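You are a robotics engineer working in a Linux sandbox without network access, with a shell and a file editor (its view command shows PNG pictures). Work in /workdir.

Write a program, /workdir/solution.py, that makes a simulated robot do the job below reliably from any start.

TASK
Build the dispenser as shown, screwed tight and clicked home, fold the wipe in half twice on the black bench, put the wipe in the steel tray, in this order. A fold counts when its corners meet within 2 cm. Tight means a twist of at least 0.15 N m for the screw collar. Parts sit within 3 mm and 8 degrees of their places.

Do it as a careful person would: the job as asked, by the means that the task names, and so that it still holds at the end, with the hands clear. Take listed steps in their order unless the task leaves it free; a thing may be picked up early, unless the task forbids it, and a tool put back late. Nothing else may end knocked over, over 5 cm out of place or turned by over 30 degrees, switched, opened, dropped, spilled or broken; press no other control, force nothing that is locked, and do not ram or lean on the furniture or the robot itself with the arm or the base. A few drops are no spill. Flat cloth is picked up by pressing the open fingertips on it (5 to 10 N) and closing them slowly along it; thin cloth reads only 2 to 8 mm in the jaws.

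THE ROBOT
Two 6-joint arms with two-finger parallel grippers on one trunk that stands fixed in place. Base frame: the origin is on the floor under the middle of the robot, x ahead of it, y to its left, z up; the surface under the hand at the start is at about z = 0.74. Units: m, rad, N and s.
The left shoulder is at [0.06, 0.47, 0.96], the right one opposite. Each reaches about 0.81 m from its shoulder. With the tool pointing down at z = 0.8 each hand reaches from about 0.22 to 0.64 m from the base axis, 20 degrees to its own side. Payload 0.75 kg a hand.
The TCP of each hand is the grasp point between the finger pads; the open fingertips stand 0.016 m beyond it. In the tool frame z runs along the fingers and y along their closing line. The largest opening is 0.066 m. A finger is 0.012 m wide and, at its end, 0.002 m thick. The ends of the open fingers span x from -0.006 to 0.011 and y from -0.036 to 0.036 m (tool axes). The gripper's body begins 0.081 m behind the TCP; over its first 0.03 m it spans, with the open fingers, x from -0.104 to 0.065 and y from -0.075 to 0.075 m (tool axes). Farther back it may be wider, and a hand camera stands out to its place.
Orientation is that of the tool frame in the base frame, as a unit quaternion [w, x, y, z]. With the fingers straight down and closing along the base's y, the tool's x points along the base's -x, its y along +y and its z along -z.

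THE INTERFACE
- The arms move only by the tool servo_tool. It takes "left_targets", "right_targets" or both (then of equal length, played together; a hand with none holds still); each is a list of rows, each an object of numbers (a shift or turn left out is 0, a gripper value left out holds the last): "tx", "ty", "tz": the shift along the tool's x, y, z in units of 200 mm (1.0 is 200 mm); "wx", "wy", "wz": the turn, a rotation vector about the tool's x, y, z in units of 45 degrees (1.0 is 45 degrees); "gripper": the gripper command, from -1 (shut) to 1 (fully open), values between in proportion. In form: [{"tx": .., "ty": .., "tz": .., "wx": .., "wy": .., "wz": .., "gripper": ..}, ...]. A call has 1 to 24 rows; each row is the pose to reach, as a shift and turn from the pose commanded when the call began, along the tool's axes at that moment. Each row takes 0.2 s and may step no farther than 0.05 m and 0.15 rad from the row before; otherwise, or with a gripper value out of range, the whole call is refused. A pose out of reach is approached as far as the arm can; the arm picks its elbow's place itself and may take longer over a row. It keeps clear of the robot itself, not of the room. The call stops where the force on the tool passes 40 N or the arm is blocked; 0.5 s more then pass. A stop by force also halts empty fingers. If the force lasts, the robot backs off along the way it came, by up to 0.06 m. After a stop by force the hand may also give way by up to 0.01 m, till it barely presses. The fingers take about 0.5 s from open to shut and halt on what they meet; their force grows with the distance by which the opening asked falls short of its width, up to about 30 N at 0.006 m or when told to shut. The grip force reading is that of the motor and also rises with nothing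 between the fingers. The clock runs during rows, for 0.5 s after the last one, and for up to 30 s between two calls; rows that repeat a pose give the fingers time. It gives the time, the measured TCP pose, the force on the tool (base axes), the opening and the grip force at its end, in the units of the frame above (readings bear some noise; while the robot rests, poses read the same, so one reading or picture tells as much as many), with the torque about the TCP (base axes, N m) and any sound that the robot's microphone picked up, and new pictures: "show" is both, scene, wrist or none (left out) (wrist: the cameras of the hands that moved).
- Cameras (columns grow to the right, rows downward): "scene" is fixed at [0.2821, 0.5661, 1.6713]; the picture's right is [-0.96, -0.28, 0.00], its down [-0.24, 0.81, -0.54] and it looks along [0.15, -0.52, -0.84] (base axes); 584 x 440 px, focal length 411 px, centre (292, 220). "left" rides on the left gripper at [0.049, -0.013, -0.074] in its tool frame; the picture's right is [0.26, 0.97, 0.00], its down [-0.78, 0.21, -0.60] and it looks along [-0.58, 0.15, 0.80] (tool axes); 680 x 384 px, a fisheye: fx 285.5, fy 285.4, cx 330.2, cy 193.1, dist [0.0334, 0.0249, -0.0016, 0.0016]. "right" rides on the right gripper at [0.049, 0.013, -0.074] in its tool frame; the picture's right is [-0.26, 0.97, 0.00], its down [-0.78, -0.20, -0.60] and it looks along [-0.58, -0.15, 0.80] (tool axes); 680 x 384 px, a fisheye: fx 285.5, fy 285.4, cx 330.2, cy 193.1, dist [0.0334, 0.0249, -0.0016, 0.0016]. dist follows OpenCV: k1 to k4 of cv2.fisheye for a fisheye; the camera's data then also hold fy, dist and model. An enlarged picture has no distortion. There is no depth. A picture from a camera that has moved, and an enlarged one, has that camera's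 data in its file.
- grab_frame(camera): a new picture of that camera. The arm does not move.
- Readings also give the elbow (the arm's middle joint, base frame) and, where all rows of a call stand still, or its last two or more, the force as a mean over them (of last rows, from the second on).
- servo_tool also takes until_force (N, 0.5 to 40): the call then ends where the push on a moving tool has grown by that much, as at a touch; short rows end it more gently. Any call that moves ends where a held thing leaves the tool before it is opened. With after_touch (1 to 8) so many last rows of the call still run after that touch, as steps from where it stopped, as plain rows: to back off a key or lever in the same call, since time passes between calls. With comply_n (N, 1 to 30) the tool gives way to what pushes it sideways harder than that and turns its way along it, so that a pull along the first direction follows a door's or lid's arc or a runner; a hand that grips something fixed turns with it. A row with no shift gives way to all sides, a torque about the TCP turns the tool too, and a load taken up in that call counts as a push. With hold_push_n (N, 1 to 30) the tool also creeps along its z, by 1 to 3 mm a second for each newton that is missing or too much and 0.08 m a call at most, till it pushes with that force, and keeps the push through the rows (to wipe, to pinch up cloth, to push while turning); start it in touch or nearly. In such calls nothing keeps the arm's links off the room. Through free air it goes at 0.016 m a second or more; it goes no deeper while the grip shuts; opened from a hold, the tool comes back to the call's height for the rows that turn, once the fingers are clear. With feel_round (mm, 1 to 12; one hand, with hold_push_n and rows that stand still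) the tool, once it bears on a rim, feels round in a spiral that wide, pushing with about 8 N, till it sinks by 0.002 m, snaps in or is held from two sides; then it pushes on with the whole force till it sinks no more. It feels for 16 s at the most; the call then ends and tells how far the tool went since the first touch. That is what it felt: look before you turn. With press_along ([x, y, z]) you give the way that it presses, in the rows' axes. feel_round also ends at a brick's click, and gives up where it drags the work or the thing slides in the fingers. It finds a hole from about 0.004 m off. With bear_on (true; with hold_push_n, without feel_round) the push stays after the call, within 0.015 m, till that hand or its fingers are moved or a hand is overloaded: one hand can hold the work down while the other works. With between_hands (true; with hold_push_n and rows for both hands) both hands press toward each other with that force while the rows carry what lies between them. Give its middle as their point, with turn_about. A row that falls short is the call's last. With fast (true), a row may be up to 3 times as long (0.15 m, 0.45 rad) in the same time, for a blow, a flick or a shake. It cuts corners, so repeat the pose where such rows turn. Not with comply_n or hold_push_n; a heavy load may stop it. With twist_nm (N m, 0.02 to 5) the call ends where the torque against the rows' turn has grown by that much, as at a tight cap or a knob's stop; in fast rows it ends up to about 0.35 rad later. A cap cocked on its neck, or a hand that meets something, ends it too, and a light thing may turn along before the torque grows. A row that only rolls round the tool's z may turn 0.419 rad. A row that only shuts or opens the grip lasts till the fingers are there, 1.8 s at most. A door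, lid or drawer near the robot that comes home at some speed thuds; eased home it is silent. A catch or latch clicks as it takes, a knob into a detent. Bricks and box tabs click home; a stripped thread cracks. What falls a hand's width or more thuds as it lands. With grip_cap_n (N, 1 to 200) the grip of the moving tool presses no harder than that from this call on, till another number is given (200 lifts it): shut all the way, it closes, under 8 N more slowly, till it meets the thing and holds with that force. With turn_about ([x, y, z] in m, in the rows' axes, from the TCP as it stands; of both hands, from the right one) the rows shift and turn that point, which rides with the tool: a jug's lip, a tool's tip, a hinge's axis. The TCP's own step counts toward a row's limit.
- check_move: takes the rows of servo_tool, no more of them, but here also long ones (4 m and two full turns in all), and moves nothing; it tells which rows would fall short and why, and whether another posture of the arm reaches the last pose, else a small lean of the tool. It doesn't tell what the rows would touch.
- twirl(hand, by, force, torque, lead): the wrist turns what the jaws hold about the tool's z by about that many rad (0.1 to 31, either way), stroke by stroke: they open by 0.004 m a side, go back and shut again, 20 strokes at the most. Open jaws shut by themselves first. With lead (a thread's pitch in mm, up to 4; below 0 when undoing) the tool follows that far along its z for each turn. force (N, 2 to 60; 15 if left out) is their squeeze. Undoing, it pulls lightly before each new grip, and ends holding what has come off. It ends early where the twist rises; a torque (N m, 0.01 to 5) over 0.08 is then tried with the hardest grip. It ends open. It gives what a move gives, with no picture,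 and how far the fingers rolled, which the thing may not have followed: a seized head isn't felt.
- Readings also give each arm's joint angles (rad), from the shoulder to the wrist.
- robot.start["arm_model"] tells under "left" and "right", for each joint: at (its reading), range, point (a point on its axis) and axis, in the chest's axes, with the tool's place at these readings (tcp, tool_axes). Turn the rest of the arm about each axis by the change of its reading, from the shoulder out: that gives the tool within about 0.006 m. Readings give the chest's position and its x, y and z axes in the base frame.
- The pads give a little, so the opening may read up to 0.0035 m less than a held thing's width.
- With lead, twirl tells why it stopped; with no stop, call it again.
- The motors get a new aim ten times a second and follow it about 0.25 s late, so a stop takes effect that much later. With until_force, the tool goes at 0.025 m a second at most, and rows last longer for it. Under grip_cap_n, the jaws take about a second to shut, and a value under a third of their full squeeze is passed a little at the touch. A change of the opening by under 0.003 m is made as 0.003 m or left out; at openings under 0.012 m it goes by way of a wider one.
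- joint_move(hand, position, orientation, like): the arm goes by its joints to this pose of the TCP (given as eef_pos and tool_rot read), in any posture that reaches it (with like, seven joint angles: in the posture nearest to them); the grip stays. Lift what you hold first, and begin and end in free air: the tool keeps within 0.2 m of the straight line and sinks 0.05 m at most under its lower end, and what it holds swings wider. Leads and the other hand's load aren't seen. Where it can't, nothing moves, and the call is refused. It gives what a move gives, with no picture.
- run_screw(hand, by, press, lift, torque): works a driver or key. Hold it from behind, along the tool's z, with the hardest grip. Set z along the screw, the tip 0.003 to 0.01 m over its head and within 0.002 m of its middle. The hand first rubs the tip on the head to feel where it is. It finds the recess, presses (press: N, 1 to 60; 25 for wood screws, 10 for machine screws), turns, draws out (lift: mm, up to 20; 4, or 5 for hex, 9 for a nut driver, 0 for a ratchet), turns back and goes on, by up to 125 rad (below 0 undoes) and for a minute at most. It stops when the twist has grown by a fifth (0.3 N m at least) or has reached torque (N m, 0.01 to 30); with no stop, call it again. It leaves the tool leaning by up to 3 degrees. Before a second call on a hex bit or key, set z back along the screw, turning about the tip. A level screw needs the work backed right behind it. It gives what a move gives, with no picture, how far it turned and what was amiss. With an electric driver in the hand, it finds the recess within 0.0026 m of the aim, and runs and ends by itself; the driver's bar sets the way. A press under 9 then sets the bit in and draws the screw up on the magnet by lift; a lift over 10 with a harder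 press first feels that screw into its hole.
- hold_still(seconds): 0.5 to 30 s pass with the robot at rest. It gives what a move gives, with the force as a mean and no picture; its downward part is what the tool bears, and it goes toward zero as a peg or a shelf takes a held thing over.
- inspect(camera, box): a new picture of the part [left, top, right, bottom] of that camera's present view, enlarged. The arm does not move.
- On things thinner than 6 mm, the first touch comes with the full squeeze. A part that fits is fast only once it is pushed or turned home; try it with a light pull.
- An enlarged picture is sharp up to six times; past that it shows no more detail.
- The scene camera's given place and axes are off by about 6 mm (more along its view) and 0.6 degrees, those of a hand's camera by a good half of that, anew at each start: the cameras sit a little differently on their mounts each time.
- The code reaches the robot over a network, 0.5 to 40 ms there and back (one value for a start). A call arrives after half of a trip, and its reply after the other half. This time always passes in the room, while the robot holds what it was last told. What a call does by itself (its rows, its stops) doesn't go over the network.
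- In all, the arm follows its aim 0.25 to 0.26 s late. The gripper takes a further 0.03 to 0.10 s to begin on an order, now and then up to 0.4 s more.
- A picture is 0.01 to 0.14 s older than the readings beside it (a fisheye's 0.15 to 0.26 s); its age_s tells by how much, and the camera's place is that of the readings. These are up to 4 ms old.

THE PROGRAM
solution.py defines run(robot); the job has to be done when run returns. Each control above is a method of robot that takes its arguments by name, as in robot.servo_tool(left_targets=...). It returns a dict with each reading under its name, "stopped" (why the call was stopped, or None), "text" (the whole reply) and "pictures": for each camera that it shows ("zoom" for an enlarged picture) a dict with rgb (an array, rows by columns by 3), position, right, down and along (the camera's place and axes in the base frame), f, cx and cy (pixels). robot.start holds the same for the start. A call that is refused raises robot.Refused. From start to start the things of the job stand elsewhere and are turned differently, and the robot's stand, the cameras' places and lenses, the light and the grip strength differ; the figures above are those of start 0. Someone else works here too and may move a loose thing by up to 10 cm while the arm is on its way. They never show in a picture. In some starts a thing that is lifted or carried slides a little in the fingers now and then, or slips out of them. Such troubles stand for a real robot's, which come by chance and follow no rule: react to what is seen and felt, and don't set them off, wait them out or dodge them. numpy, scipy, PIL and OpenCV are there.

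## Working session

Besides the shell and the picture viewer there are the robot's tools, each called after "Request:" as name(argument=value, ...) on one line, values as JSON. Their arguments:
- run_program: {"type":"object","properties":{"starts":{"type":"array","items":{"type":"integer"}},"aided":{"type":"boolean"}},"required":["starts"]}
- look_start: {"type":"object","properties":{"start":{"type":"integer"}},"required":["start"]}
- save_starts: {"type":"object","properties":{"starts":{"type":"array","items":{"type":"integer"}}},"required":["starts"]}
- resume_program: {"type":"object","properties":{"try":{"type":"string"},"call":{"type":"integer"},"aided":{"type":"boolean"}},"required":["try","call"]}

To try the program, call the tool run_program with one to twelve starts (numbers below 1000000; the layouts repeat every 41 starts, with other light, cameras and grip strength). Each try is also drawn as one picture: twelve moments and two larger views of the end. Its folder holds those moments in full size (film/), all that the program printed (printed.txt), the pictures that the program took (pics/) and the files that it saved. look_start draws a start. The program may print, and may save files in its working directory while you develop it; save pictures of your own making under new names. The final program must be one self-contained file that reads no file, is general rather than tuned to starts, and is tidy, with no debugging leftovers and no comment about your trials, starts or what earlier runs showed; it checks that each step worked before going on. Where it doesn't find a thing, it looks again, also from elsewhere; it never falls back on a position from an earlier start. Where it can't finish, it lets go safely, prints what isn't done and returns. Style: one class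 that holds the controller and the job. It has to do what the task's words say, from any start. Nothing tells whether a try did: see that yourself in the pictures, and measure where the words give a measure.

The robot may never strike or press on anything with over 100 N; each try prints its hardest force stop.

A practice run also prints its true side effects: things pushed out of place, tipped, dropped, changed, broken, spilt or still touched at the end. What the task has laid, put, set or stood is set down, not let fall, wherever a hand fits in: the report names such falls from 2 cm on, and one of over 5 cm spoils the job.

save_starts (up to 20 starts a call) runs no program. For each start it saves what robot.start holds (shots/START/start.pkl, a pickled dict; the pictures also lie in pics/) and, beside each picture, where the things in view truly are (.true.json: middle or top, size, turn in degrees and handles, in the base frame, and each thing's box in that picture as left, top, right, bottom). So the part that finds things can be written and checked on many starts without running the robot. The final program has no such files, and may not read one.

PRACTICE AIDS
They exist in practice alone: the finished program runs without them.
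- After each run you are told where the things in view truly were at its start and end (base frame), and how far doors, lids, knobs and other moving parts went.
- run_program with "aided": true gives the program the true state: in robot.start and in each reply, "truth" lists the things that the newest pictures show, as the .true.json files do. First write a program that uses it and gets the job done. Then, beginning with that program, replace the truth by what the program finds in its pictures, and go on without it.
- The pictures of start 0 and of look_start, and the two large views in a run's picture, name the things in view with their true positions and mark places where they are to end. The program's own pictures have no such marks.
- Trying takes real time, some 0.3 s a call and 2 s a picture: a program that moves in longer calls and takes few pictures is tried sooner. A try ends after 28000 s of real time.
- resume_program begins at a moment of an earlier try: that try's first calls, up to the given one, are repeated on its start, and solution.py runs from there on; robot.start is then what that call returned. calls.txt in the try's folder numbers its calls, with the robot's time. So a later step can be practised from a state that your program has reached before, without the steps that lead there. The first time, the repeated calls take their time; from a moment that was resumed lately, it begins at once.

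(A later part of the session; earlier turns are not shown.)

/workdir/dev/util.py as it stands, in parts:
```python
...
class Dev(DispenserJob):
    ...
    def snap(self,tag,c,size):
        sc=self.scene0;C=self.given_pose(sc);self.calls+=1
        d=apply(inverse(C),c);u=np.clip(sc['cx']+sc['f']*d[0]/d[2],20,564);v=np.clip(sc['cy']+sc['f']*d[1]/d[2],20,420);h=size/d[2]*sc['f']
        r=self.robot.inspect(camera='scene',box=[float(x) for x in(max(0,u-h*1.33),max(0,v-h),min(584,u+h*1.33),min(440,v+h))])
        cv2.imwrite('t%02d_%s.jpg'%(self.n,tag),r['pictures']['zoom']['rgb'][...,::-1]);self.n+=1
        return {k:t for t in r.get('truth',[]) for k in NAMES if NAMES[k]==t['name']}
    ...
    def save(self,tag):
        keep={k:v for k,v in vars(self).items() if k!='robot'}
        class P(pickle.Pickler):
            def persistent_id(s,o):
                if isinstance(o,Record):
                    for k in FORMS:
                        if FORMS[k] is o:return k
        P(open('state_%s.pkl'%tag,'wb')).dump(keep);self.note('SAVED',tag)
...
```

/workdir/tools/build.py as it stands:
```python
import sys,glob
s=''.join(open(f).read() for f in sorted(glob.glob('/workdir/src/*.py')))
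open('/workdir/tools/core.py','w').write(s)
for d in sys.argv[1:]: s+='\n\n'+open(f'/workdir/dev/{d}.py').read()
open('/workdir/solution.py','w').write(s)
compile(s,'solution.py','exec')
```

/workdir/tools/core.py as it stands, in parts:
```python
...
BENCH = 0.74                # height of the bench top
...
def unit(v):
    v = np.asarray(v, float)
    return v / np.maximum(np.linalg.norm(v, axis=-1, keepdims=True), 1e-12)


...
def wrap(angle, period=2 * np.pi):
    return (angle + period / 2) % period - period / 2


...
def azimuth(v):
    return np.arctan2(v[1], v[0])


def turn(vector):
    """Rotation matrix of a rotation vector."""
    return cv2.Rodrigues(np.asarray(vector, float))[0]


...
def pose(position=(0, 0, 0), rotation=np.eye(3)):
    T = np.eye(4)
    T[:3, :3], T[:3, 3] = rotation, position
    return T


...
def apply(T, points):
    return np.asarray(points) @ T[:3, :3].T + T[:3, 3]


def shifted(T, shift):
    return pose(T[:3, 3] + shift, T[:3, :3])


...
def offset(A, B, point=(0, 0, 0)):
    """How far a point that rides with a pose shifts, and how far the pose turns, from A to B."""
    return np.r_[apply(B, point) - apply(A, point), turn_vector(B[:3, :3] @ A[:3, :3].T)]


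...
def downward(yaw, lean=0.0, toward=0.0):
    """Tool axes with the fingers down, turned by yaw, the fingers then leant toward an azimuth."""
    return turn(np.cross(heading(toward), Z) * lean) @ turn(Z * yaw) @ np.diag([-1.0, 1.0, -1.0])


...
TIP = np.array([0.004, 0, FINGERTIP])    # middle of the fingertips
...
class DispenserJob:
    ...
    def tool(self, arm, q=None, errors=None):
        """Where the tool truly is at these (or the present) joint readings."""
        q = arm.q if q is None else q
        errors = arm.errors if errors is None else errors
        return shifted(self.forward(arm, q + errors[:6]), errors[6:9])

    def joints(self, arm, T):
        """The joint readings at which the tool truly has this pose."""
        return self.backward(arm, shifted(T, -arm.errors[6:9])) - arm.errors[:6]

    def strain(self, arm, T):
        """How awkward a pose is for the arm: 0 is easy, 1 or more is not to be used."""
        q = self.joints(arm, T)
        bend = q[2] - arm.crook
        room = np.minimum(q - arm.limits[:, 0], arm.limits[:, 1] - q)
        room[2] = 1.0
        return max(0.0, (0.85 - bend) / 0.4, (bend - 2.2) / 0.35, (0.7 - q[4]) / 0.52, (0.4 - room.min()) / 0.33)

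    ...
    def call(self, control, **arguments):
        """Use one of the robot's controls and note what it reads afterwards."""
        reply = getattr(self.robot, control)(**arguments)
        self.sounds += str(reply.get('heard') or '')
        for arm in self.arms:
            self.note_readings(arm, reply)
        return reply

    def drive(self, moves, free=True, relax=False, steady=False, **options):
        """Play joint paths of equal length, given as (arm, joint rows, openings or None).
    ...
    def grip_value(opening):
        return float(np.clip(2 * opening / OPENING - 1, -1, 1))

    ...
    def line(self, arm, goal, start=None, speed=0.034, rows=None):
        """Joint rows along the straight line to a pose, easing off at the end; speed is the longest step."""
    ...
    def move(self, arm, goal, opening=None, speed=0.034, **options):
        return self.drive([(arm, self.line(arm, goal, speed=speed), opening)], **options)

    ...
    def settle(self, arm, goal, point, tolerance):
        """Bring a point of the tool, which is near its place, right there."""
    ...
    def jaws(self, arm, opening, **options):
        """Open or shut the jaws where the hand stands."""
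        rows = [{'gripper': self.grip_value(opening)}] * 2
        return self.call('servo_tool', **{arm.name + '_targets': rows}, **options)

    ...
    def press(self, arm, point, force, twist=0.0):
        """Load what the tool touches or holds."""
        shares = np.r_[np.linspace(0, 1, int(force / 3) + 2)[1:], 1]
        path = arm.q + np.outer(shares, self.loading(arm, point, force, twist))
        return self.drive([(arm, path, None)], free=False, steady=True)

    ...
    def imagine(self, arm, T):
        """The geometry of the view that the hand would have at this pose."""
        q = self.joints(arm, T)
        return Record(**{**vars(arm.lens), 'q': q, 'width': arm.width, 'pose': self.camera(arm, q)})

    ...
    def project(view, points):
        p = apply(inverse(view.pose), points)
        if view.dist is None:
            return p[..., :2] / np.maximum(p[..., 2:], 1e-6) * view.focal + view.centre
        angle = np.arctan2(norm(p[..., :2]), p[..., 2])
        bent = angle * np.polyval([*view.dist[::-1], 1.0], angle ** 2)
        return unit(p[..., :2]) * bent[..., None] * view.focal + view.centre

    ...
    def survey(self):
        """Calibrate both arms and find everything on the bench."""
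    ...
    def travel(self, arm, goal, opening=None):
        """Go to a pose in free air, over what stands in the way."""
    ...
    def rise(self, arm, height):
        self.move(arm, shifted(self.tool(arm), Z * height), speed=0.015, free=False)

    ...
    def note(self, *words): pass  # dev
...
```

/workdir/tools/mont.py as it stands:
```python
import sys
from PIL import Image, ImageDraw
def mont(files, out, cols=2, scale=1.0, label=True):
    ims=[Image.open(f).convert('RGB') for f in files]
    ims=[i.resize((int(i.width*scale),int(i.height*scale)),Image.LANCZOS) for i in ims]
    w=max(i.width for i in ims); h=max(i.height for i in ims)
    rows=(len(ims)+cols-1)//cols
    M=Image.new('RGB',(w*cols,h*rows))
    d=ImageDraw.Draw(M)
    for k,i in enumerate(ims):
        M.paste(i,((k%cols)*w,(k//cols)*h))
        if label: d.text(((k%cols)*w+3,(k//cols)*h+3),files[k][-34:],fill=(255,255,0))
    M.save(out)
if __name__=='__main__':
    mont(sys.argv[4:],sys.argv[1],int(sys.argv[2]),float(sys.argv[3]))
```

View /workdir/tmp/m.jpg

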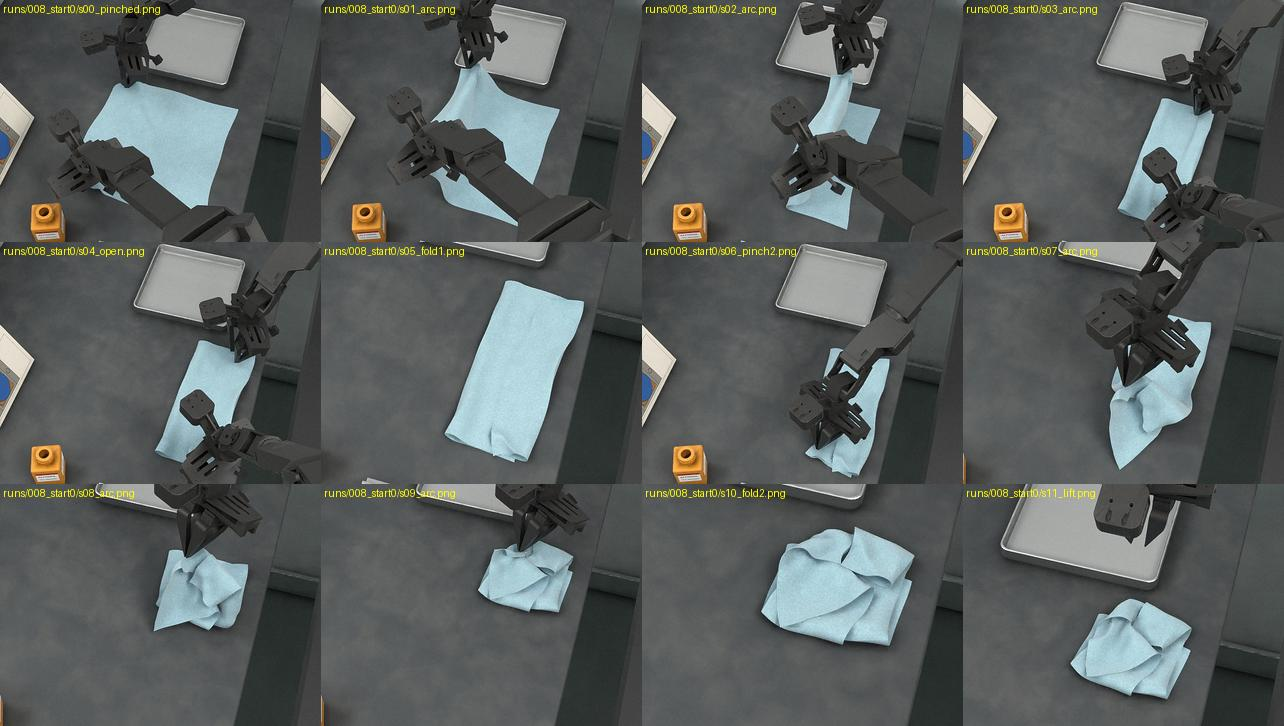

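```bash
cd /workdir && export OMP_NUM_THREADS=1 OPENBLAS_NUM_THREADS=1 && cat > src/70_wipe.py <<'E'

    # ------------------------------------------------------------------ handling the wipe

    @staticmethod
    def tiptoe(point, rotation):
        """The tool pose at which the fingertips stand on a point."""
        return pose(point - rotation @ TIP + Z * 0.005 * abs(rotation[2, 0]), rotation)

    def touch_down(self, arm, goal, opening, force=7):
        """Set the open fingertips on the bench and bear on them."""
        self.travel(arm, shifted(goal, Z * 0.035), opening)
        self.move(arm, shifted(goal, Z * 0.009), speed=0.01, relax=True)
        self.settle(arm, shifted(goal, Z * 0.009), TIP, 0.0015)
        self.move(arm, shifted(goal, -Z * 0.001), speed=0.004, free=False, steady=True)
        for _ in range(4):
            before = self.tool(arm)
            self.press(arm, TIP, force)
            self.note('touch', arm.name, offset(goal, before, TIP)[:3], offset(goal, self.tool(arm), TIP)[:3], 'roll', self.tool(arm)[2, 1], arm.force)  # dev
            if offset(before, self.tool(arm), TIP)[2] > -0.0012:
                break

    def gather(self, arms, opening):
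        """Shut the jaws slowly along the cloth."""
        rows = [{'gripper': self.grip_value(width)} for width in np.r_[np.arange(0, opening - 0.004, 0.005)[::-1], 0]]
        for _ in range(3):
            if not self.call('servo_tool', **{arm.name + '_targets': rows for arm in arms}, grip_cap_n=200)['stopped']:
                break
            rows = rows[-2:]
E
cat > dev/cloth_util.py <<'E'
class Cloth(Dev):
    def wipe(self,tag,c=None,size=0.2):
        c=self.wc if c is None else c
        w=self.snap(tag,np.array(c),size).get('wipe')
        if w:self.wc=np.array(w['centre']);self.own=np.array(w['own_corners']);self.note('WIPE',tag,(self.own*1000-[0,0,740]).round().astype(int).tolist(),w['top_z'],w['lies_open'],{k:v for k,v in w.items() if k not in('name','centre','corners','top_z','own_corners','lies_open','box')},'#%d'%(self.n-1))
        return self.own
    def hand(self,arm,tag):
        self.calls+=1;u=self.project(self.imagine(arm,self.tool(arm)),apply(self.tool(arm),TIP))
        r=self.robot.inspect(camera=arm.name,box=[float(x) for x in(u[0]-150,max(0,u[1]-125),u[0]+150,min(384,u[1]+100))])
        cv2.imwrite('t%02d_%s.jpg'%(self.n,tag),r['pictures']['zoom']['rgb'][...,::-1]);self.n+=1
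        for w in r.get('truth',[]):
            if w['name']=='wipe':self.wc=np.array(w['centre']);self.own=np.array(w['own_corners']);self.note('WIPE',tag,(self.own*1000-[0,0,740]).round().astype(int).tolist(),w['top_z'],w['lies_open'],'#%d'%(self.n-1))
    def stance(self,arm,p,closing,limit=0.6):
        """least lean with this closing azimuth"""
        az=azimuth(p-arm.shoulder);yaw=az+wrap(closing-np.pi/2-az,np.pi)
        for lean in np.arange(0,0.81,0.05):
            R=downward(yaw,lean,yaw)
            if self.strain(arm,self.tiptoe(p+Z*0.03,R))<limit:break
        return yaw,lean
E
cat > dev/cloth2.py <<'E'
def run(robot):
    j=Cloth(robot)
    try:main(j,robot)
    except Exception:j.note(traceback.format_exc());print(traceback.format_exc()[-200:])
def main(j,robot):
    L,R=j.arms
    w=[t for t in robot.start['truth'] if t['name']=='wipe'][0];j.wc=np.array(w['centre']);own=j.own=np.array(w['own_corners'])
    k={261:0,203:1,303:2,285:3,211:4,298:5}[int(round(own[0,0]*1000))]
    j.survey();j.save('survey')
    own[:,2]=BENCH;nl,nr,fr,fl=own;ex=unit(fl-nl+fr-nr);ey=np.cross(Z,ex)
    # inset along, inset across, closing angle from travel (toward the diagonal across the corner), opening
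    a,b,ang,op=[(.014,.014,45,.060),(.008,.014,0,.036),(.014,.008,90,.036),(.014,.014,-45,.030),(.018,.014,0,.026),(.011,.011,45,.040)][k]
    j.note('STYLE',k,a,b,ang,op)
    P={};sides={'left':1,'right':-1}
    for arm,c,t in((L,fl,nl),(R,fr,nr)):
        s=sides[arm.name];p=c-ex*a-s*ey*b;q=t+ex*a-s*ey*b
        yaw,lean=j.stance(arm,p,azimuth(ex)-s*np.radians(ang),0.8);lean2=0.0
        if q[0]<0.26:q[0]=0.26
        P[arm.name]=(p,q,yaw,lean,lean2);T=j.tiptoe(p,downward(yaw,lean,yaw));j.note('stance',arm.name,yaw,lean,j.strain(arm,T))
        j.touch_down(arm,T,op)
    j.hand(R,'down')
    j.gather(j.arms,op);j.note('WIDTH',L.width,R.width,[apply(j.tool(arm),TIP)-P[arm.name][0] for arm in j.arms]);j.hand(R,'shut');j.hand(L,'shut')
    def at(arm,s):
        p,q,yaw,l0,l1=P[arm.name];u=(1-np.cos(np.pi*s))/2
        return j.tiptoe(p+(q-p)*u+Z*(0.1*np.sin(np.pi*s)+0.012*s),downward(yaw,l0+(l1-l0)*u,yaw))
    for s0,s1,n in((0.03,0.5,14),(0.53,1,14)):
        j.drive([(arm,np.array([j.joints(arm,at(arm,s)) for s in np.linspace(s0,s1,n)]),None) for arm in j.arms],free=False);j.wipe('arc');j.note('WIDTH',L.width,R.width)
    j.note('END',[apply(j.tool(arm),TIP)-P[arm.name][1] for arm in j.arms]);j.hand(R,'end')
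    for arm in j.arms:j.jaws(arm,0.04)
    j.drive([(arm,j.line(arm,shifted(j.tool(arm),Z*0.06),rows=5),None) for arm in j.arms])
    j.hand(R,'fold1');j.hand(L,'fold1');j.wipe('fold1')
    # two-layer pinches: at the corners and along the free edge
    tests=[(R,1,.014,.014,45,.060,0),(L,0,.008,.018,0,.040,0.02),(R,1,.008,.10,0,.040,0.0),(L,0,.030,.10,0,.040,0),(R,1,.018,.018,-45,.040,0),(L,0,.012,.012,45,.045,0)]
    if k%2:tests=[(L if t[0] is R else R,1-t[1],*t[2:]) for t in tests]
    for arm,i,a,b,ang,op,roll in tests:
        own=j.own.copy();own[:,2]=BENCH;s=sides[arm.name];c=(own[i]+own[3-i])/2
        p=c+ex*a-s*ey*b
        if p[0]<0.25:continue
        yaw,lean=j.stance(arm,p,azimuth(ex)+s*np.radians(ang));Rm=downward(yaw,lean,yaw);Rm=turn(-ey*roll)@Rm
        force=[7,7,10,10,7,14][k]
        j.note('TEST',arm.name,a,b,ang,op,roll,force,'lean',lean);T=j.tiptoe(p,Rm)
        j.touch_down(arm,T,op,force);j.hand(arm,'down')
        j.gather([arm],op);w0=arm.width;j.rise(arm,0.035);j.note('WIDTH',w0,arm.width);j.hand(arm,'up');j.wipe('up',p,0.07)
        j.move(arm,shifted(T,Z*0.006),speed=0.01);j.jaws(arm,0.04);j.rise(arm,0.06);j.hand(arm,'after')
        j.travel(arm,pose((0.36,s*0.33,0.95),downward(0)))
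E
python tools/build.py util cloth_util cloth2
```

```text
(no output)
```

Request:
run_program(starts=[7,12,9,4,8,18], aided=true)

```text
start 7: the program ran to its end; ended at 215 s after 111 calls; force stops 0; side effects: ck wipe on the floor; picture: runs/018_start7/film.png
truly, at the start (base frame, m): dispenser bottle middle [0.395, 0.34, 0.783], turned 103.0 degrees; dispenser pump middle [0.371, 0.183, 0.752], turned -102.0 degrees; travel lock sleeve middle [0.324, 0.355, 0.752], turned -128.0 degrees; screw collar middle [0.312, 0.417, 0.747], turned -87.0 degrees; pump dish middle [0.549, 0.177, 0.75], turned -178.0 degrees; dust cover middle [0.549, 0.258, 0.747], turned 163.0 degrees; wipe middle [0.426, -0.006, 0.74], its own corners [[0.261, 0.143, 0.741], [0.277, -0.159, 0.741], [0.581, -0.149, 0.741], [0.565, 0.153, 0.741]], 100% lying open; black bench top [0.602, 0.0, 0.74], turned -90.0 degrees; tray top [0.46, -0.335, 0.744], turned -90.0 degrees; pump stand middle [0.585, 0.39, 0.779], turned -90.0 degrees; steel tray middle [0.46, -0.335, 0.751], turned -90.0 degrees
truly, at the end (base frame, m): dispenser bottle middle [0.395, 0.34, 0.783], turned 103.0 degrees; dispenser pump middle [0.371, 0.183, 0.752], turned -102.0 degrees; travel lock sleeve middle [0.324, 0.355, 0.752], turned -128.0 degrees; screw collar middle [0.312, 0.417, 0.747], turned -87.0 degrees; pump dish middle [0.549, 0.177, 0.75], turned -178.0 degrees; dust cover middle [0.549, 0.258, 0.747], turned 163.0 degrees; wipe middle [0.282, -0.146, 0.009], its own corners [[0.258, -0.033, 0.014], [0.283, -0.294, 0.001], [0.145, -0.234, 0.002], [0.215, -0.09, 0.009]], 44% lying open; black bench top [0.602, 0.0, 0.74], turned -90.0 degrees; tray top [0.46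, -0.335, 0.744], turned -90.0 degrees; steel tray middle [0.46, -0.335, 0.751], turned -90.0 degrees; pump stand middle [0.585, 0.39, 0.779], turned -90.0 degrees

start 12: the program ran to its end; ended at 263 s after 146 calls; force stops 0; side effects: none; picture: runs/018_start12/film.png
truly, at the start (base frame, m): dispenser bottle middle [0.494, 0.25, 0.783], turned -178.0 degrees; dispenser pump middle [0.303, 0.319, 0.752], turned 6.0 degrees; travel lock sleeve middle [0.71, 0.486, 0.752], turned -83.0 degrees; screw collar middle [0.389, 0.546, 0.747], turned -62.0 degrees; pump dish middle [0.483, 0.534, 0.75], turned -106.0 degrees; dust cover middle [0.359, 0.46, 0.747], turned 134.0 degrees; wipe middle [0.375, 0.014, 0.74], its own corners [[0.203, 0.154, 0.741], [0.235, -0.147, 0.741], [0.537, -0.121, 0.741], [0.505, 0.18, 0.741]], 100% lying open; black bench top [0.552, 0.05, 0.74], turned -90.0 degrees; tray top [0.41, -0.285, 0.744], turned -90.0 degrees; pump stand middle [0.535, 0.44, 0.779], turned -90.0 degrees; steel tray middle [0.41, -0.285, 0.751], turned -90.0 degrees; dispenser leaflet middle [0.75, 0.123, 0.873], turned -95.0 degrees
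truly, at the end (base frame, m): dispenser bottle middle [0.494, 0.25, 0.783], turned -178.0 degrees; dispenser pump middle [0.303, 0.319, 0.752], turned 6.0 degrees; travel lock sleeve middle [0.71, 0.486, 0.752], turned -83.0 degrees; screw collar middle [0.389, 0.546, 0.747], turned -62.0 degrees; pump dish middle [0.483, 0.534, 0.75], turned -106.0 degrees; dust cover middle [0.359, 0.46, 0.747], turned 134.0 degrees; wipe middle [0.345, 0.052, 0.744], its own corners [[0.194, 0.154, 0.741], [0.303, -0.124, 0.741], [0.5, -0.003, 0.741], [0.263, 0.162, 0.749]], 60% lying open; black bench top [0.552, 0.05, 0.74], turned -90.0 degrees; tray top [0.41, -0.285, 0.744], turned -90.0 degrees; steel tray middle [0.41, -0.285, 0.751], turned -90.0 degrees; pump stand middle [0.535, 0.44, 0.779], turned -90.0 degrees; dispenser leaflet middle [0.75, 0.123, 0.873], turned -95.0 degrees

start 9: the program ran to its end; ended at 309 s after 176 calls; force stops 0; side effects: none; picture: runs/018_start9/film.png
truly, at the start (base frame, m): dispenser bottle middle [0.397, 0.437, 0.783], turned 77.0 degrees; dispenser pump middle [0.647, 0.467, 0.752], turned 177.0 degrees; travel lock sleeve middle [0.374, 0.291, 0.752], turned 113.0 degrees; screw collar middle [0.312, 0.255, 0.747], turned -141.0 degrees; pump dish middle [0.508, 0.481, 0.75], turned 61.0 degrees; dust cover middle [0.586, 0.316, 0.747], turned 7.0 degrees; wipe middle [0.446, 0.039, 0.74], its own corners [[0.303, 0.209, 0.741], [0.277, -0.092, 0.741], [0.579, -0.124, 0.741], [0.606, 0.177, 0.741]], 100% lying open; black bench top [0.602, 0.05, 0.74], turned -90.0 degrees; tray top [0.46, -0.285, 0.744], turned -90.0 degrees; pump stand middle [0.585, 0.44, 0.779], turned -90.0 degrees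; steel tray middle [0.46, -0.285, 0.751], turned -90.0 degrees
truly, at the end (base frame, m): dispenser bottle middle [0.397, 0.437, 0.783], turned 77.0 degrees; dispenser pump middle [0.647, 0.467, 0.752], turned 177.0 degrees; travel lock sleeve middle [0.374, 0.291, 0.752], turned 113.0 degrees; screw collar middle [0.312, 0.255, 0.747], turned -141.0 degrees; pump dish middle [0.508, 0.481, 0.75], turned 61.0 degrees; dust cover middle [0.586, 0.316, 0.747], turned 7.0 degrees; wipe middle [0.332, 0.044, 0.743], its own corners [[0.313, 0.198, 0.741], [0.266, -0.079, 0.741], [0.294, -0.08, 0.75], [0.346, 0.178, 0.75]], 44% lying open; tray top [0.46, -0.285, 0.744], turned -90.0 degrees; steel tray middle [0.46, -0.285, 0.751], turned -90.0 degrees; pump stand middle [0.585, 0.44, 0.779], turned -90.0 degrees

start 4: the program ran to its end; ended at 304 s after 178 calls; force stops 0; side effects: none; picture: runs/018_start4/film.png
truly, at the start (base frame, m): dispenser bottle middle [0.492, 0.53, 0.783], turned 21.0 degrees; dispenser pump middle [0.382, 0.297, 0.752], turned -46.0 degrees; travel lock sleeve middle [0.38, 0.53, 0.752], turned 78.0 degrees; screw collar middle [0.569, 0.282, 0.747], turned 9.0 degrees; pump dish middle [0.301, 0.178, 0.75], turned -119.0 degrees; dust cover middle [0.444, 0.419, 0.747], turned -100.0 degrees; wipe middle [0.448, -0.021, 0.74], its own corners [[0.285, 0.129, 0.741], [0.298, -0.173, 0.741], [0.601, -0.166, 0.741], [0.589, 0.137, 0.741]], 100% lying open; black bench top [0.552, 0.0, 0.74], turned -90.0 degrees; tray top [0.41, -0.335, 0.744], turned -90.0 degrees; pump stand middle [0.535, 0.39, 0.779], turned -90.0 degrees; steel tray middle [0.41, -0.335, 0.751], turned -90.0 degrees
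truly, at the end (base frame, m): dispenser bottle middle [0.492, 0.53, 0.783], turned 21.0 degrees; dispenser pump middle [0.382, 0.297, 0.752], turned -46.0 degrees; travel lock sleeve middle [0.38, 0.53, 0.752], turned 78.0 degrees; screw collar middle [0.569, 0.282, 0.747], turned 9.0 degrees; pump dish middle [0.301, 0.178, 0.75], turned -119.0 degrees; dust cover middle [0.444, 0.419, 0.747], turned -100.0 degrees; wipe middle [0.466, -0.011, 0.742], its own corners [[0.308, 0.125, 0.741], [0.351, -0.174, 0.741], [0.608, -0.137, 0.742], [0.566, 0.156, 0.741]], 90% lying open; black bench top [0.552, 0.0, 0.74], turned -90.0 degrees; tray top [0.41, -0.335, 0.744], turned -90.0 degrees; steel tray middle [0.41, -0.335, 0.751], turned -90.0 degrees; pump stand middle [0.535, 0.39, 0.779], turned -90.0 degrees

start 8: the program ran to its end; ended at 294 s after 166 calls; force stops 0; side effects: none; picture: runs/018_start8/film.png
truly, at the start (base frame, m): dispenser bottle middle [0.318, 0.523, 0.783], turned 151.0 degrees; dispenser pump middle [0.603, 0.219, 0.752], turned 102.0 degrees; travel lock sleeve middle [0.605, 0.166, 0.752], turned 161.0 degrees; screw collar middle [0.308, 0.219, 0.747], turned 142.0 degrees; pump dish middle [0.623, 0.351, 0.75], turned -85.0 degrees; dust cover middle [0.41, 0.448, 0.747], turned 9.0 degrees; wipe middle [0.386, 0.023, 0.74], its own corners [[0.211, 0.16, 0.741], [0.248, -0.14, 0.741], [0.551, -0.109, 0.741], [0.513, 0.192, 0.741]], 100% lying open; black bench top [0.552, 0.05, 0.74], turned -90.0 degrees; tray top [0.41, -0.285, 0.744], turned -90.0 degrees; steel tray middle [0.41, -0.285, 0.751], turned -90.0 degrees; pump stand middle [0.535, 0.44, 0.779], turned -90.0 degrees
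truly, at the end (base frame, m): dispenser bottle middle [0.318, 0.523, 0.783], turned 151.0 degrees; dispenser pump middle [0.603, 0.219, 0.752], turned 102.0 degrees; travel lock sleeve middle [0.605, 0.166, 0.752], turned 161.0 degrees; screw collar middle [0.308, 0.219, 0.747], turned 142.0 degrees; pump dish middle [0.623, 0.351, 0.75], turned -85.0 degrees; dust cover middle [0.41, 0.448, 0.747], turned 9.0 degrees; wipe middle [0.328, -0.02, 0.743], its own corners [[0.237, 0.15, 0.741], [0.252, -0.138, 0.741], [0.262, -0.165, 0.742], [0.47, 0.02, 0.741]], 53% lying open; black bench top [0.552, 0.05, 0.74], turned -90.0 degrees; tray top [0.41, -0.285, 0.744], turned -90.0 degrees; steel tray middle [0.41, -0.285, 0.751], turned -90.0 degrees; pump stand middle [0.535, 0.44, 0.779], turned -90.0 degrees

start 18: the program ran to its end; ended at 115 s after 62 calls; force stops 0; side effects: ck wipe is still touched; picture: runs/018_start18/film.png
truly, at the start (base frame, m): dispenser bottle middle [0.322, 0.257, 0.783], turned -172.0 degrees; dispenser pump middle [0.417, 0.465, 0.752], turned -24.0 degrees; travel lock sleeve middle [0.468, 0.361, 0.752], turned -152.0 degrees; screw collar middle [0.563, 0.26, 0.747], turned 20.0 degrees; pump dish middle [0.317, 0.403, 0.75], turned -162.0 degrees; dust cover middle [0.545, 0.352, 0.747], turned -69.0 degrees; wipe middle [0.458, 0.003, 0.74], its own corners [[0.298, 0.157, 0.741], [0.304, -0.145, 0.741], [0.608, -0.145, 0.741], [0.602, 0.158, 0.741]], 100% lying open; black bench top [0.552, 0.05, 0.74], turned -90.0 degrees; tray top [0.41, -0.285, 0.744], turned -90.0 degrees; pump stand middle [0.535, 0.44, 0.779], turned -90.0 degrees; steel tray middle [0.41, -0.285, 0.751], turned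 -90.0 degrees
truly, at the end (base frame, m): dispenser bottle middle [0.322, 0.257, 0.783], turned -172.0 degrees; dispenser pump middle [0.417, 0.465, 0.752], turned -24.0 degrees; travel lock sleeve middle [0.468, 0.361, 0.752], turned -152.0 degrees; screw collar middle [0.563, 0.26, 0.747], turned 20.0 degrees; pump dish middle [0.317, 0.403, 0.75], turned -162.0 degrees; dust cover middle [0.545, 0.352, 0.747], turned -69.0 degrees; wipe middle [0.458, 0.003, 0.74], its own corners [[0.298, 0.157, 0.741], [0.304, -0.145, 0.741], [0.608, -0.144, 0.741], [0.6, 0.158, 0.741]], 100% lying open; black bench top [0.552, 0.05, 0.74], turned -90.0 degrees; tray top [0.41, -0.285, 0.744], turned -90.0 degrees; steel tray middle [0.41, -0.285, 0.751], turned -90.0 degrees; dispenser leaflet middle [0.786, 0.279, 0.873], turned -94.0 degrees; pump stand middle [0.535, 0.44, 0.779], turned -90.0 degrees
           ~~~~~~~~~~~~^^
Refused: row 1 steps farther than a row can; nothing moved
```

```bash
cd /workdir; for s in 7 12 9; do echo == $s; sed -n '/STYLE/,/TEST/p' runs/018_start$s/log.txt | cut -c1-200; done; tail -22 runs/018_start18/log.txt | cut -c1-200
```

```text
== 7
48 75s STYLE 0 0.0140 0.0140 45 0.0600
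48 75s stance left 0.8183 0.3000 0.9322
50 103s settle [-0.   0.2] 4.2096
51 104s settle [-0.2  0.2] 1.6885
53 107s touch left [ 2.7 -0.6  3.2] [ 1.7 -0.5  3.1] roll -0.0080 [-8.8  9.  11. ]
53 107s stance right -0.7525 0.8000 1.4478
55 112s   !! servo_tool right hand out of reach, approached as far as the arm can: row 3 (row 3: joint 2 at its end (1 is at the shoulder); short by 0.009 m and 0.0 rad)
55 112s settle [4.2 0. ] -9.7959
56 113s   !! servo_tool right hand out of reach, approached as far as the arm can: row 2 (row 2: joint 2 at its end (1 is at the shoulder); short by 0.005 m and 0.017 rad)
56 113s settle [1.5 6. ] -1.1212
57 114s   !! servo_tool right hand out of reach, approached as far as the arm can: row 1 (row 1: joint 2 at its end (1 is at the shoulder); short by 0.005 m and 0.0 rad)
57 114s settle [1.5 6.4] -1.2276
58 114s   !! servo_tool right hand out of reach, approached as far as the arm can: row 1 (row 1: joint 2 at its end (1 is at the shoulder); short by 0.005 m and 0.0 rad)
58 114s settle [2.4 7. ] -2.0111
59 115s   !! servo_tool right hand out of reach, approached as far as the arm can: row 1 (row 1: joint 2 at its end (1 is at the shoulder); short by 0.005 m and 0.0 rad)
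59 115s settle [2.7 4.6] 1.6963
60 116s   !! servo_tool right hand out of reach, approached as far as the arm can: row 1 (row 1: joint 2 at its end (1 is at the shoulder); short by 0.004 m and 0.0 rad)
60 116s settle [4.8 2.8] 2.2588
61 117s   !! servo_tool right hand out of reach, approached as far as the arm can: row 1 (row 1: joint 2 at its end (1 is at the shoulder); short by 0.003 m and 0.0 rad)
61 117s settle [4.5 2.4] 3.6963
62 118s   !! servo_tool right hand out of reach, approached as far as the arm can: row 2 (row 2: joint 2 at its end (1 is at the shoulder); short by 0.005 m and 0.017 rad)
63 119s   !! servo_tool right hand out of reach, approached as far as the arm can: row 2 (row 2: joint 2 at its end (1 is at the shoulder); short by 0.006 m and 0.017 rad)
64 120s   !! servo_tool right hand out of reach, approached as far as the arm can: row 2 (row 2: joint 2 at its end (1 is at the shoulder); short by 0.01 m and 0.035 rad)
64 120s touch right [-5.9 -4.8  1.8] [-6.2 -5.1  1.5] roll 0.0061 [9.2 9.7 8.5]
65 120s WIPE down ((265 145 1) (278 -158 1) (582 -151 1) (568 152 1)) 0.7410 1.0000 #0
66 127s WIDTH 0.0019 0.0023 ([ -8.1 -17.8   4.8] [-13.9   6.4   5.5])
67 127s WIPE shut ((258 138 1) (295 -163 1) (566 -143 11) (537 138 2)) 0.7670 0.8700 #1
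68 127s WIPE shut ((258 138 1) (295 -163 1) (566 -143 11) (537 138 2)) 0.7670 0.8700 #2
69 128s   !! servo_tool right hand out of reach, approached as far as the arm can: row 1 (row 1: joint 2 at its end (1 is at the shoulder); short by 0.009 m and 0.017 rad)
70 128s WIPE arc ((257 138 1) (295 -163 1) (564 -142 11) (536 142 5)) 0.7640 0.8800 {} #3
70 128s WIDTH 0.0019 0.0019
72 132s WIPE arc ((252 146 1) (275 -157 1) (302 -147 2) (276 137 17)) 0.7820 0.4000 {} #4
72 132s WIDTH 0.0019 0.0019
72 132s END ([ 6.7 -7.8 25. ] [-0.5  8.4 12.2])
73 132s WIPE end ((252 146 1) (275 -157 1) (302 -147 2) (276 137 17)) 0.7820 0.4000 #5
77 136s WIPE fold1 ((242 132 0) (279 -169 1) (280 -108 33) (228 88 -118)) 0.7740 0.4100 #6
78 136s WIPE fold1 ((242 132 0) (280 -169 1) (275 -105 35) (228 88 -118)) 0.7770 0.4100 #7
79 136s WIPE fold1 ((242 132 0) (280 -169 1) (266 -100 37) (226 87 -119)) 0.7790 0.4100 {} #8
79 136s TEST right 0.0140 0.0140 45 0.0600 0 7 lean 0.0000
== 12
48 76s STYLE 1 0.0080 0.0140 0 0.0360
48 76s stance left -1.4849 0.0000 0.2635
51 107s settle [-0.8 -1.1] 0.9212
53 109s touch left [0.  1.1 2. ] [-0.3  1.1  1.7] roll -0.0031 [-2.8  1.9 11.7]
53 109s stance right 1.6567 0.1000 0.8923
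55 116s settle [ 0.7 -0.7] 0.7368
57 118s touch right [1.1 1.8 3.2] [0.4 0.9 3. ] roll 0.0029 [-1.  -0.9  9.6]
58 118s WIPE down ((203 154 1) (235 -147 1) (537 -122 1) (506 180 1)) 0.7410 1.0000 #0
59 126s WIDTH 0.0075 0.0010 ([-0.8  0.6  1.9] [0.4 1.9 3.6])
60 126s WIPE shut ((239 183 1) (244 -120 1) (536 -118 0) (499 176 0)) 0.7540 0.9600 #1
61 126s WIPE shut ((239 183 1) (244 -120 1) (536 -118 0) (499 176 0)) 0.7540 0.9600 #2
62 128s   !! servo_tool stopped in row 4 (right hand): the held thing left the tool; the commanded pose is now the measured one
63 128s WIPE arc ((231 181 1) (249 -121 1) (551 -101 1) (492 183 35)) 0.7820 0.9800 {} #3
63 128s WIDTH 0.0018 0.0002
65 132s WIPE arc ((196 177 1) (264 -118 1) (493 -5 1) (264 157 17)) 0.7680 0.6400 {} #4
65 132s WIDTH 0.0018 0.0002
65 132s END ([ 0.4  0.5 14.9] [ 2.2  2.8 14.7])
66 132s WIPE end ((196 177 1) (264 -118 1) (493 -5 1) (264 157 17)) 0.7680 0.6400 #5
70 136s WIPE fold1 ((196 177 1) (264 -118 1) (493 -4 1) (267 168 18)) 0.7690 0.6400 #6
71 136s WIPE fold1 ((196 177 1) (264 -118 1) (493 -4 1) (267 168 18)) 0.7690 0.6400 #7
72 136s WIPE fold1 ((196 177 1) (264 -118 1) (493 -4 1) (267 168 18)) 0.7690 0.6400 {} #8
72 136s TEST right 0.0080 0.0180 0 0.0400 0.0200 7 lean 0.0000
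== 9
48 75s STYLE 2 0.0140 0.0080 90 0.0360
48 75s stance left -0.1054 0.2000 0.7948
50 103s settle [-1.2 -0.9] 3.8931
51 104s settle [-1.8  0.2] 2.0837
52 105s settle [ 0.3 -0.2] 0.7985
54 108s touch left [ 1.3 -1.2  3.2] [ 0.2 -0.4  2.9] roll -0.0068 [-8.8  6.7 11. ]
54 108s stance right -0.1054 0.2500 0.8822
56 114s settle [ 0.6 -2. ] 1.7714
57 115s settle [1.1 0.5] 1.0791
59 118s touch right [0.  2.6 4.5] [-0.3  2.6  4.1] roll 0.0187 [-0.1 -2.3 10. ]
60 118s WIPE down ((306 210 1) (279 -92 1) (581 -123 1) (607 175 1)) 0.7410 1.0000 #0
61 125s WIDTH 0.0023 0.0046 ([ -4.9 -12.3   3.8] [-7.9 11.5  5.4])
62 125s WIPE shut ((313 210 1) (283 -92 1) (574 -101 12) (600 154 7)) 0.7520 0.9700 #1
63 125s WIPE shut ((313 210 1) (283 -92 1) (574 -101 12) (600 154 7)) 0.7520 0.9700 #2
65 129s WIPE arc ((307 210 1) (286 -92 1) (441 -92 111) (462 170 106)) 0.8510 0.5300 {} #3
65 129s WIDTH 0.0023 0.0015
67 132s WIPE arc ((307 210 1) (286 -92 1) (308 -77 22) (329 186 16)) 0.7630 0.4700 {} #4
67 132s WIDTH 0.0023 0.0015
67 132s END ([-2.5 -9.  15.1] [-1.6 10.5 19.6])
68 132s WIPE end ((307 210 1) (286 -92 1) (308 -77 22) (329 186 16)) 0.7630 0.4700 #5
72 137s WIPE fold1 ((306 210 1) (287 -93 1) (303 -86 15) (325 192 3)) 0.7610 0.4800 #6
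73 137s WIPE fold1 ((306 210 1) (287 -93 1) (303 -86 15) (325 192 3)) 0.7610 0.4800 #7
74 137s WIPE fold1 ((306 210 1) (287 -93 1) (303 -86 15) (325 192 3)) 0.7610 0.4800 {} #8
74 137s TEST right 0.0140 0.0140 45 0.0600 0 10 lean 0.0000
    ~~~~~~~~~~~~^^^^^^^^^^
  File "solution.py", line 1512, in touch_down
    self.travel(arm, shifted(goal, Z * 0.035), opening)
    ~~~~~~~~~~~^^^^^^^^^^^^^^^^^^^^^^^^^^^^^^^^^^^^^^^^
  File "solution.py", line 979, in travel
    return self.drive([(arm, best[1], opening)], relax=True)
           ~~~~~~~~~~^^^^^^^^^^^^^^^^^^^^^^^^^^^^^^^^^^^^^^^
  File "solution.py", line 391, in drive
    reply = self.play(plans, **options)
  File "solution.py", line 416, in play
    reply = self.call('servo_tool', **targets, **options)
  File "solution.py", line 1541, in call
    r=DispenserJob.call(self,control,**a);self.clock=r['clock'];self.calls+=1
  File "solution.py", line 369, in call
    reply = getattr(self.robot, control)(**arguments)
           ~~~~~~~~~~~~^^
Refused: row 1 steps farther than a row can; nothing moved
```

```bash
cd /workdir && for s in 4 8; do echo == $s; sed -n '/STYLE/,/TEST/p' runs/018_start$s/log.txt | grep -v settle| cut -c1-170; done; grep -A8 STYLE runs/018_start18/log.txt | cut -c1-200; echo; sed -n '/TEST/,$p' runs/018_start9/log.txt | grep -v settle | grep -v '{}' | cut -c1-150; python tools/mont.py tmp/m.jpg 4 0.5 runs/018_start9/t0[0-9]*.jpg runs/018_start9/t1[0-5]*.jpg
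```

```text
== 4
48 75s STYLE 3 0.0140 0.0140 -45 0.0300
48 75s stance left -0.7607 0.2000 0.8832
52 105s touch left [0.2 0.7 3.1] [-1.2  1.8  3. ] roll 0.0024 [11.6 -7.6  9.9]
52 105s stance right 0.8101 0.2000 0.7885
57 114s touch right [-1.1  1.2 -0.7] [-0.9  1.1 -0.8] roll -0.0067 [ 6.3  4.7 10.2]
58 114s WIPE down ((285 130 1) (298 -173 1) (602 -165 0) (587 138 1)) 0.7420 1.0000 #0
59 122s WIDTH 0.0020 0.0015 ([-6.7 -5.1  3.9] [-4.4  4.1 -0.2])
60 122s WIPE shut ((291 129 1) (305 -173 1) (585 -150 0) (576 132 1)) 0.7510 1.0000 #1
61 122s WIPE shut ((291 129 1) (305 -173 1) (585 -150 0) (576 132 1)) 0.7510 1.0000 #2
62 124s   !! servo_tool stopped in row 4 (right hand): the held thing left the tool; the commanded pose is now the measured one
63 124s WIPE arc ((289 130 1) (307 -172 1) (601 -151 2) (584 140 1)) 0.7450 1.0000 {} #3
63 124s WIDTH 0.0008 0.0005
65 128s WIPE arc ((289 130 1) (307 -172 1) (601 -151 2) (584 140 1)) 0.7450 1.0000 {} #4
65 128s WIDTH 0.0008 0.0005
65 128s END ([ 0.   1.8 12.9] [ 2.1 -0.5 15.8])
66 128s WIPE end ((289 130 1) (307 -172 1) (601 -151 2) (584 140 1)) 0.7450 1.0000 #5
70 132s WIPE fold1 ((289 130 1) (307 -172 1) (601 -151 2) (584 140 1)) 0.7450 1.0000 #6
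71 132s WIPE fold1 ((289 130 1) (307 -172 1) (601 -151 2) (584 140 1)) 0.7450 1.0000 #7
72 132s WIPE fold1 ((289 130 1) (307 -172 1) (601 -151 2) (584 140 1)) 0.7450 1.0000 {} #8
72 132s TEST left 0.0140 0.0140 45 0.0600 0 10 lean 0.0000
== 8
48 74s STYLE 4 0.0180 0.0140 0 0.0260
48 74s stance left -1.4670 0.0000 0.1456
52 105s touch left [ 0.9 -0.1  1.2] [ 0.9 -0.   1. ] roll 0.0023 [ 3.6 -1.5 12.9]
52 105s stance right 1.6746 0.2500 0.8050
56 114s touch right [-1.8 -0.2 -2.3] [-2.4 -2.  -3.1] roll 0.0040 [ 5.2  5.1 11.3]
57 114s WIPE down ((212 160 1) (248 -140 1) (550 -110 0) (514 191 0)) 0.7410 1.0000 #0
58 121s WIDTH 0.0006 0.0019 ([ 0.9 -0.5  1. ] [-3.7 -1.7 -1.6])
59 121s WIPE shut ((218 156 1) (260 -144 1) (532 -112 0) (510 188 0)) 0.7470 0.9900 #1
60 121s WIPE shut ((218 156 1) (260 -144 1) (532 -112 0) (510 188 0)) 0.7470 0.9900 #2
61 123s   !! servo_tool stopped in row 4 (left hand): the held thing left the tool; the commanded pose is now the measured one
62 123s WIPE arc ((222 156 1) (258 -145 1) (522 -113 33) (525 177 1)) 0.7820 0.9900 {} #3
62 123s WIDTH 0.0000 0.0019
64 127s WIPE arc ((229 159 1) (254 -144 1) (270 -141 18) (484 32 1)) 0.7660 0.6000 {} #4
64 127s WIDTH 0.0000 0.0019
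64 127s END ([ 1.3 -1.2 13.8] [ 2.1 -0.6 13.6])
65 127s WIPE end ((229 159 1) (254 -144 1) (270 -141 18) (483 32 1)) 0.7660 0.6000 #5
69 131s WIPE fold1 ((229 159 1) (254 -144 1) (267 -151 16) (483 32 1)) 0.7670 0.6000 #6
70 131s WIPE fold1 ((229 159 1) (254 -144 1) (267 -151 16) (483 32 1)) 0.7670 0.6000 #7
71 131s WIPE fold1 ((229 159 1) (254 -144 1) (267 -151 16) (483 32 1)) 0.7670 0.6000 {} #8
71 131s TEST right 0.0140 0.0140 45 0.0600 0 7 lean 0.0000
48 75s STYLE 5 0.0110 0.0110 45 0.0400
48 75s stance left 0.7870 0.8000 2.1202
49 101s   !! servo_tool left hand out of reach, approached as far as the arm can: row 14 (row 14: joint 2 at its end (1 is at the shoulder); short by 0.007 m and 0.017 rad)
50 102s   !! servo_tool left hand out of reach, approached as far as the arm can: row 2 (row 2: joint 2 at its end (1 is at the shoulder); short by 0.011 m and 0.017 rad)
50 102s settle [ 14.2 -11.4] -20.1966
51 102s   !! servo_tool left hand out of reach, approached as far as the arm can: row 1 (row 1: joint 2 at its end (1 is at the shoulder); short by 0.005 m and 0.0 rad)
51 102s settle [ 13.3 -10.5] -16.0346
52 103s   !! servo_tool left hand out of reach, approached as far as the arm can: row 1 (row 1: joint 2 at its end (1 is at the shoulder); short by 0.01 m and 0.017 rad)
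52 103s settle [ 14.1 -10.2] -16.0453

74 137s TEST right 0.0140 0.0140 45 0.0600 0 10 lean 0.0000
78 145s touch right [2.2 4.3 6.1] [2.1 4.3 6. ] roll 0.0031 [ 0.  -1.2 11.4]
79 145s WIPE down ((306 210 1) (289 -89 1) (304 -79 19) (325 192 3)) 0.7610 0.4700 #9
81 155s WIDTH 0.0038 0.0023
82 155s WIPE up ((295 188 1) (293 -88 19) (308 -72 59) (327 171 3)) 0.7990 0.4100 #10
87 160s WIPE after ((300 196 1) (277 -83 0) (297 -80 28) (331 178 3)) 0.7680 0.4600 #12
88 163s TEST left 0.0080 0.0180 0 0.0400 0.0200 10 lean 0.0000
93 174s touch left [ 1.7 -1.7  4.1] [ 1.3 -1.3  3.9] roll 0.0266 [ 3.3 -3.8 15.4]
94 174s WIPE down ((300 195 0) (277 -83 0) (297 -80 28) (332 173 6)) 0.7680 0.4600 #13
96 179s WIDTH 0.0015 0.0015
97 179s WIPE up ((305 196 1) (278 -83 0) (299 -83 26) (320 173 63)) 0.8030 0.4500 #14
102 184s WIPE after ((305 197 1) (278 -83 0) (299 -82 26) (345 177 11)) 0.7660 0.4500 #16
103 188s TEST right 0.0080 0.1000 0 0.0400 0.0000 10 lean 0.0000
108 198s touch right [1.4 3.  6.3] [1.3 2.9 6.2] roll -0.0025 [-1.6 -4.8 13.9]
109 198s WIPE down ((305 198 1) (277 -85 1) (296 -86 22) (344 179 11)) 0.7620 0.4600 #17
110 201s   !! servo_tool stopped in row 5 (right hand): the held thing left the tool; the commanded pose is now the measured one
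112 204s WIDTH 0.0027 0.0027
113 204s WIPE up ((328 190 1) (275 -27 3) (289 -64 24) (364 167 7)) 0.8180 0.3400 #18
118 209s WIPE after ((328 192 1) (267 -77 0) (281 -90 15) (365 169 8)) 0.7710 0.4300 #20
119 213s TEST left 0.0300 0.1000 0 0.0400 0 10 lean 0.0000
129 230s touch left [1.1 0.3 3.1] [1.2 0.5 3. ] roll 0.0041 [-0.6  1.2 15.2]
130 230s WIPE down ((328 191 1) (267 -77 0) (281 -90 15) (366 169 8)) 0.7710 0.4300 #21
132 234s WIDTH 0.0019 0.0019
133 234s WIPE up ((338 185 1) (268 -78 1) (280 -90 15) (373 169 14)) 0.7850 0.3900 #22
138 239s WIPE after ((313 189 1) (267 -85 1) (281 -97 15) (352 173 8)) 0.7590 0.4200 #24
139 243s TEST right 0.0180 0.0180 -45 0.0400 0 10 lean 0.0000
151 264s touch right [2.4 4.7 6.9] [2.  4.2 6.9] roll -0.0162 [ 3.2  6.4 11.2]
152 264s WIPE down ((313 189 1) (267 -84 0) (281 -100 2) (352 173 8)) 0.7580 0.4200 #25
154 269s WIDTH 0.0015 0.0015
155 269s WIPE up ((311 191 1) (277 -80 1) (304 -73 28) (351 177 8)) 0.7940 0.4200 #26
160 278s WIPE after ((310 190 1) (268 -90 1) (296 -89 9) (352 173 8)) 0.7570 0.4400 #28
162 285s TEST left 0.0120 0.0120 45 0.0450 0 10 lean 0.0000
166 293s touch left [ 1.5 -1.7  3.5] [ 1.2 -1.3  3.4] roll 0.0014 [-3.6  3.5 16. ]
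167 293s WIPE down ((310 189 1) (268 -90 1) (296 -89 9) (351 172 11)) 0.7570 0.4400 #29
169 302s WIDTH 0.0042 0.0019
170 302s WIPE up ((316 198 1) (265 -79 1) (294 -80 9) (340 163 42)) 0.7920 0.4200 #30
175 306s WIPE after ((313 198 1) (266 -79 1) (294 -80 10) (346 178 10)) 0.7570 0.4400 #32
```

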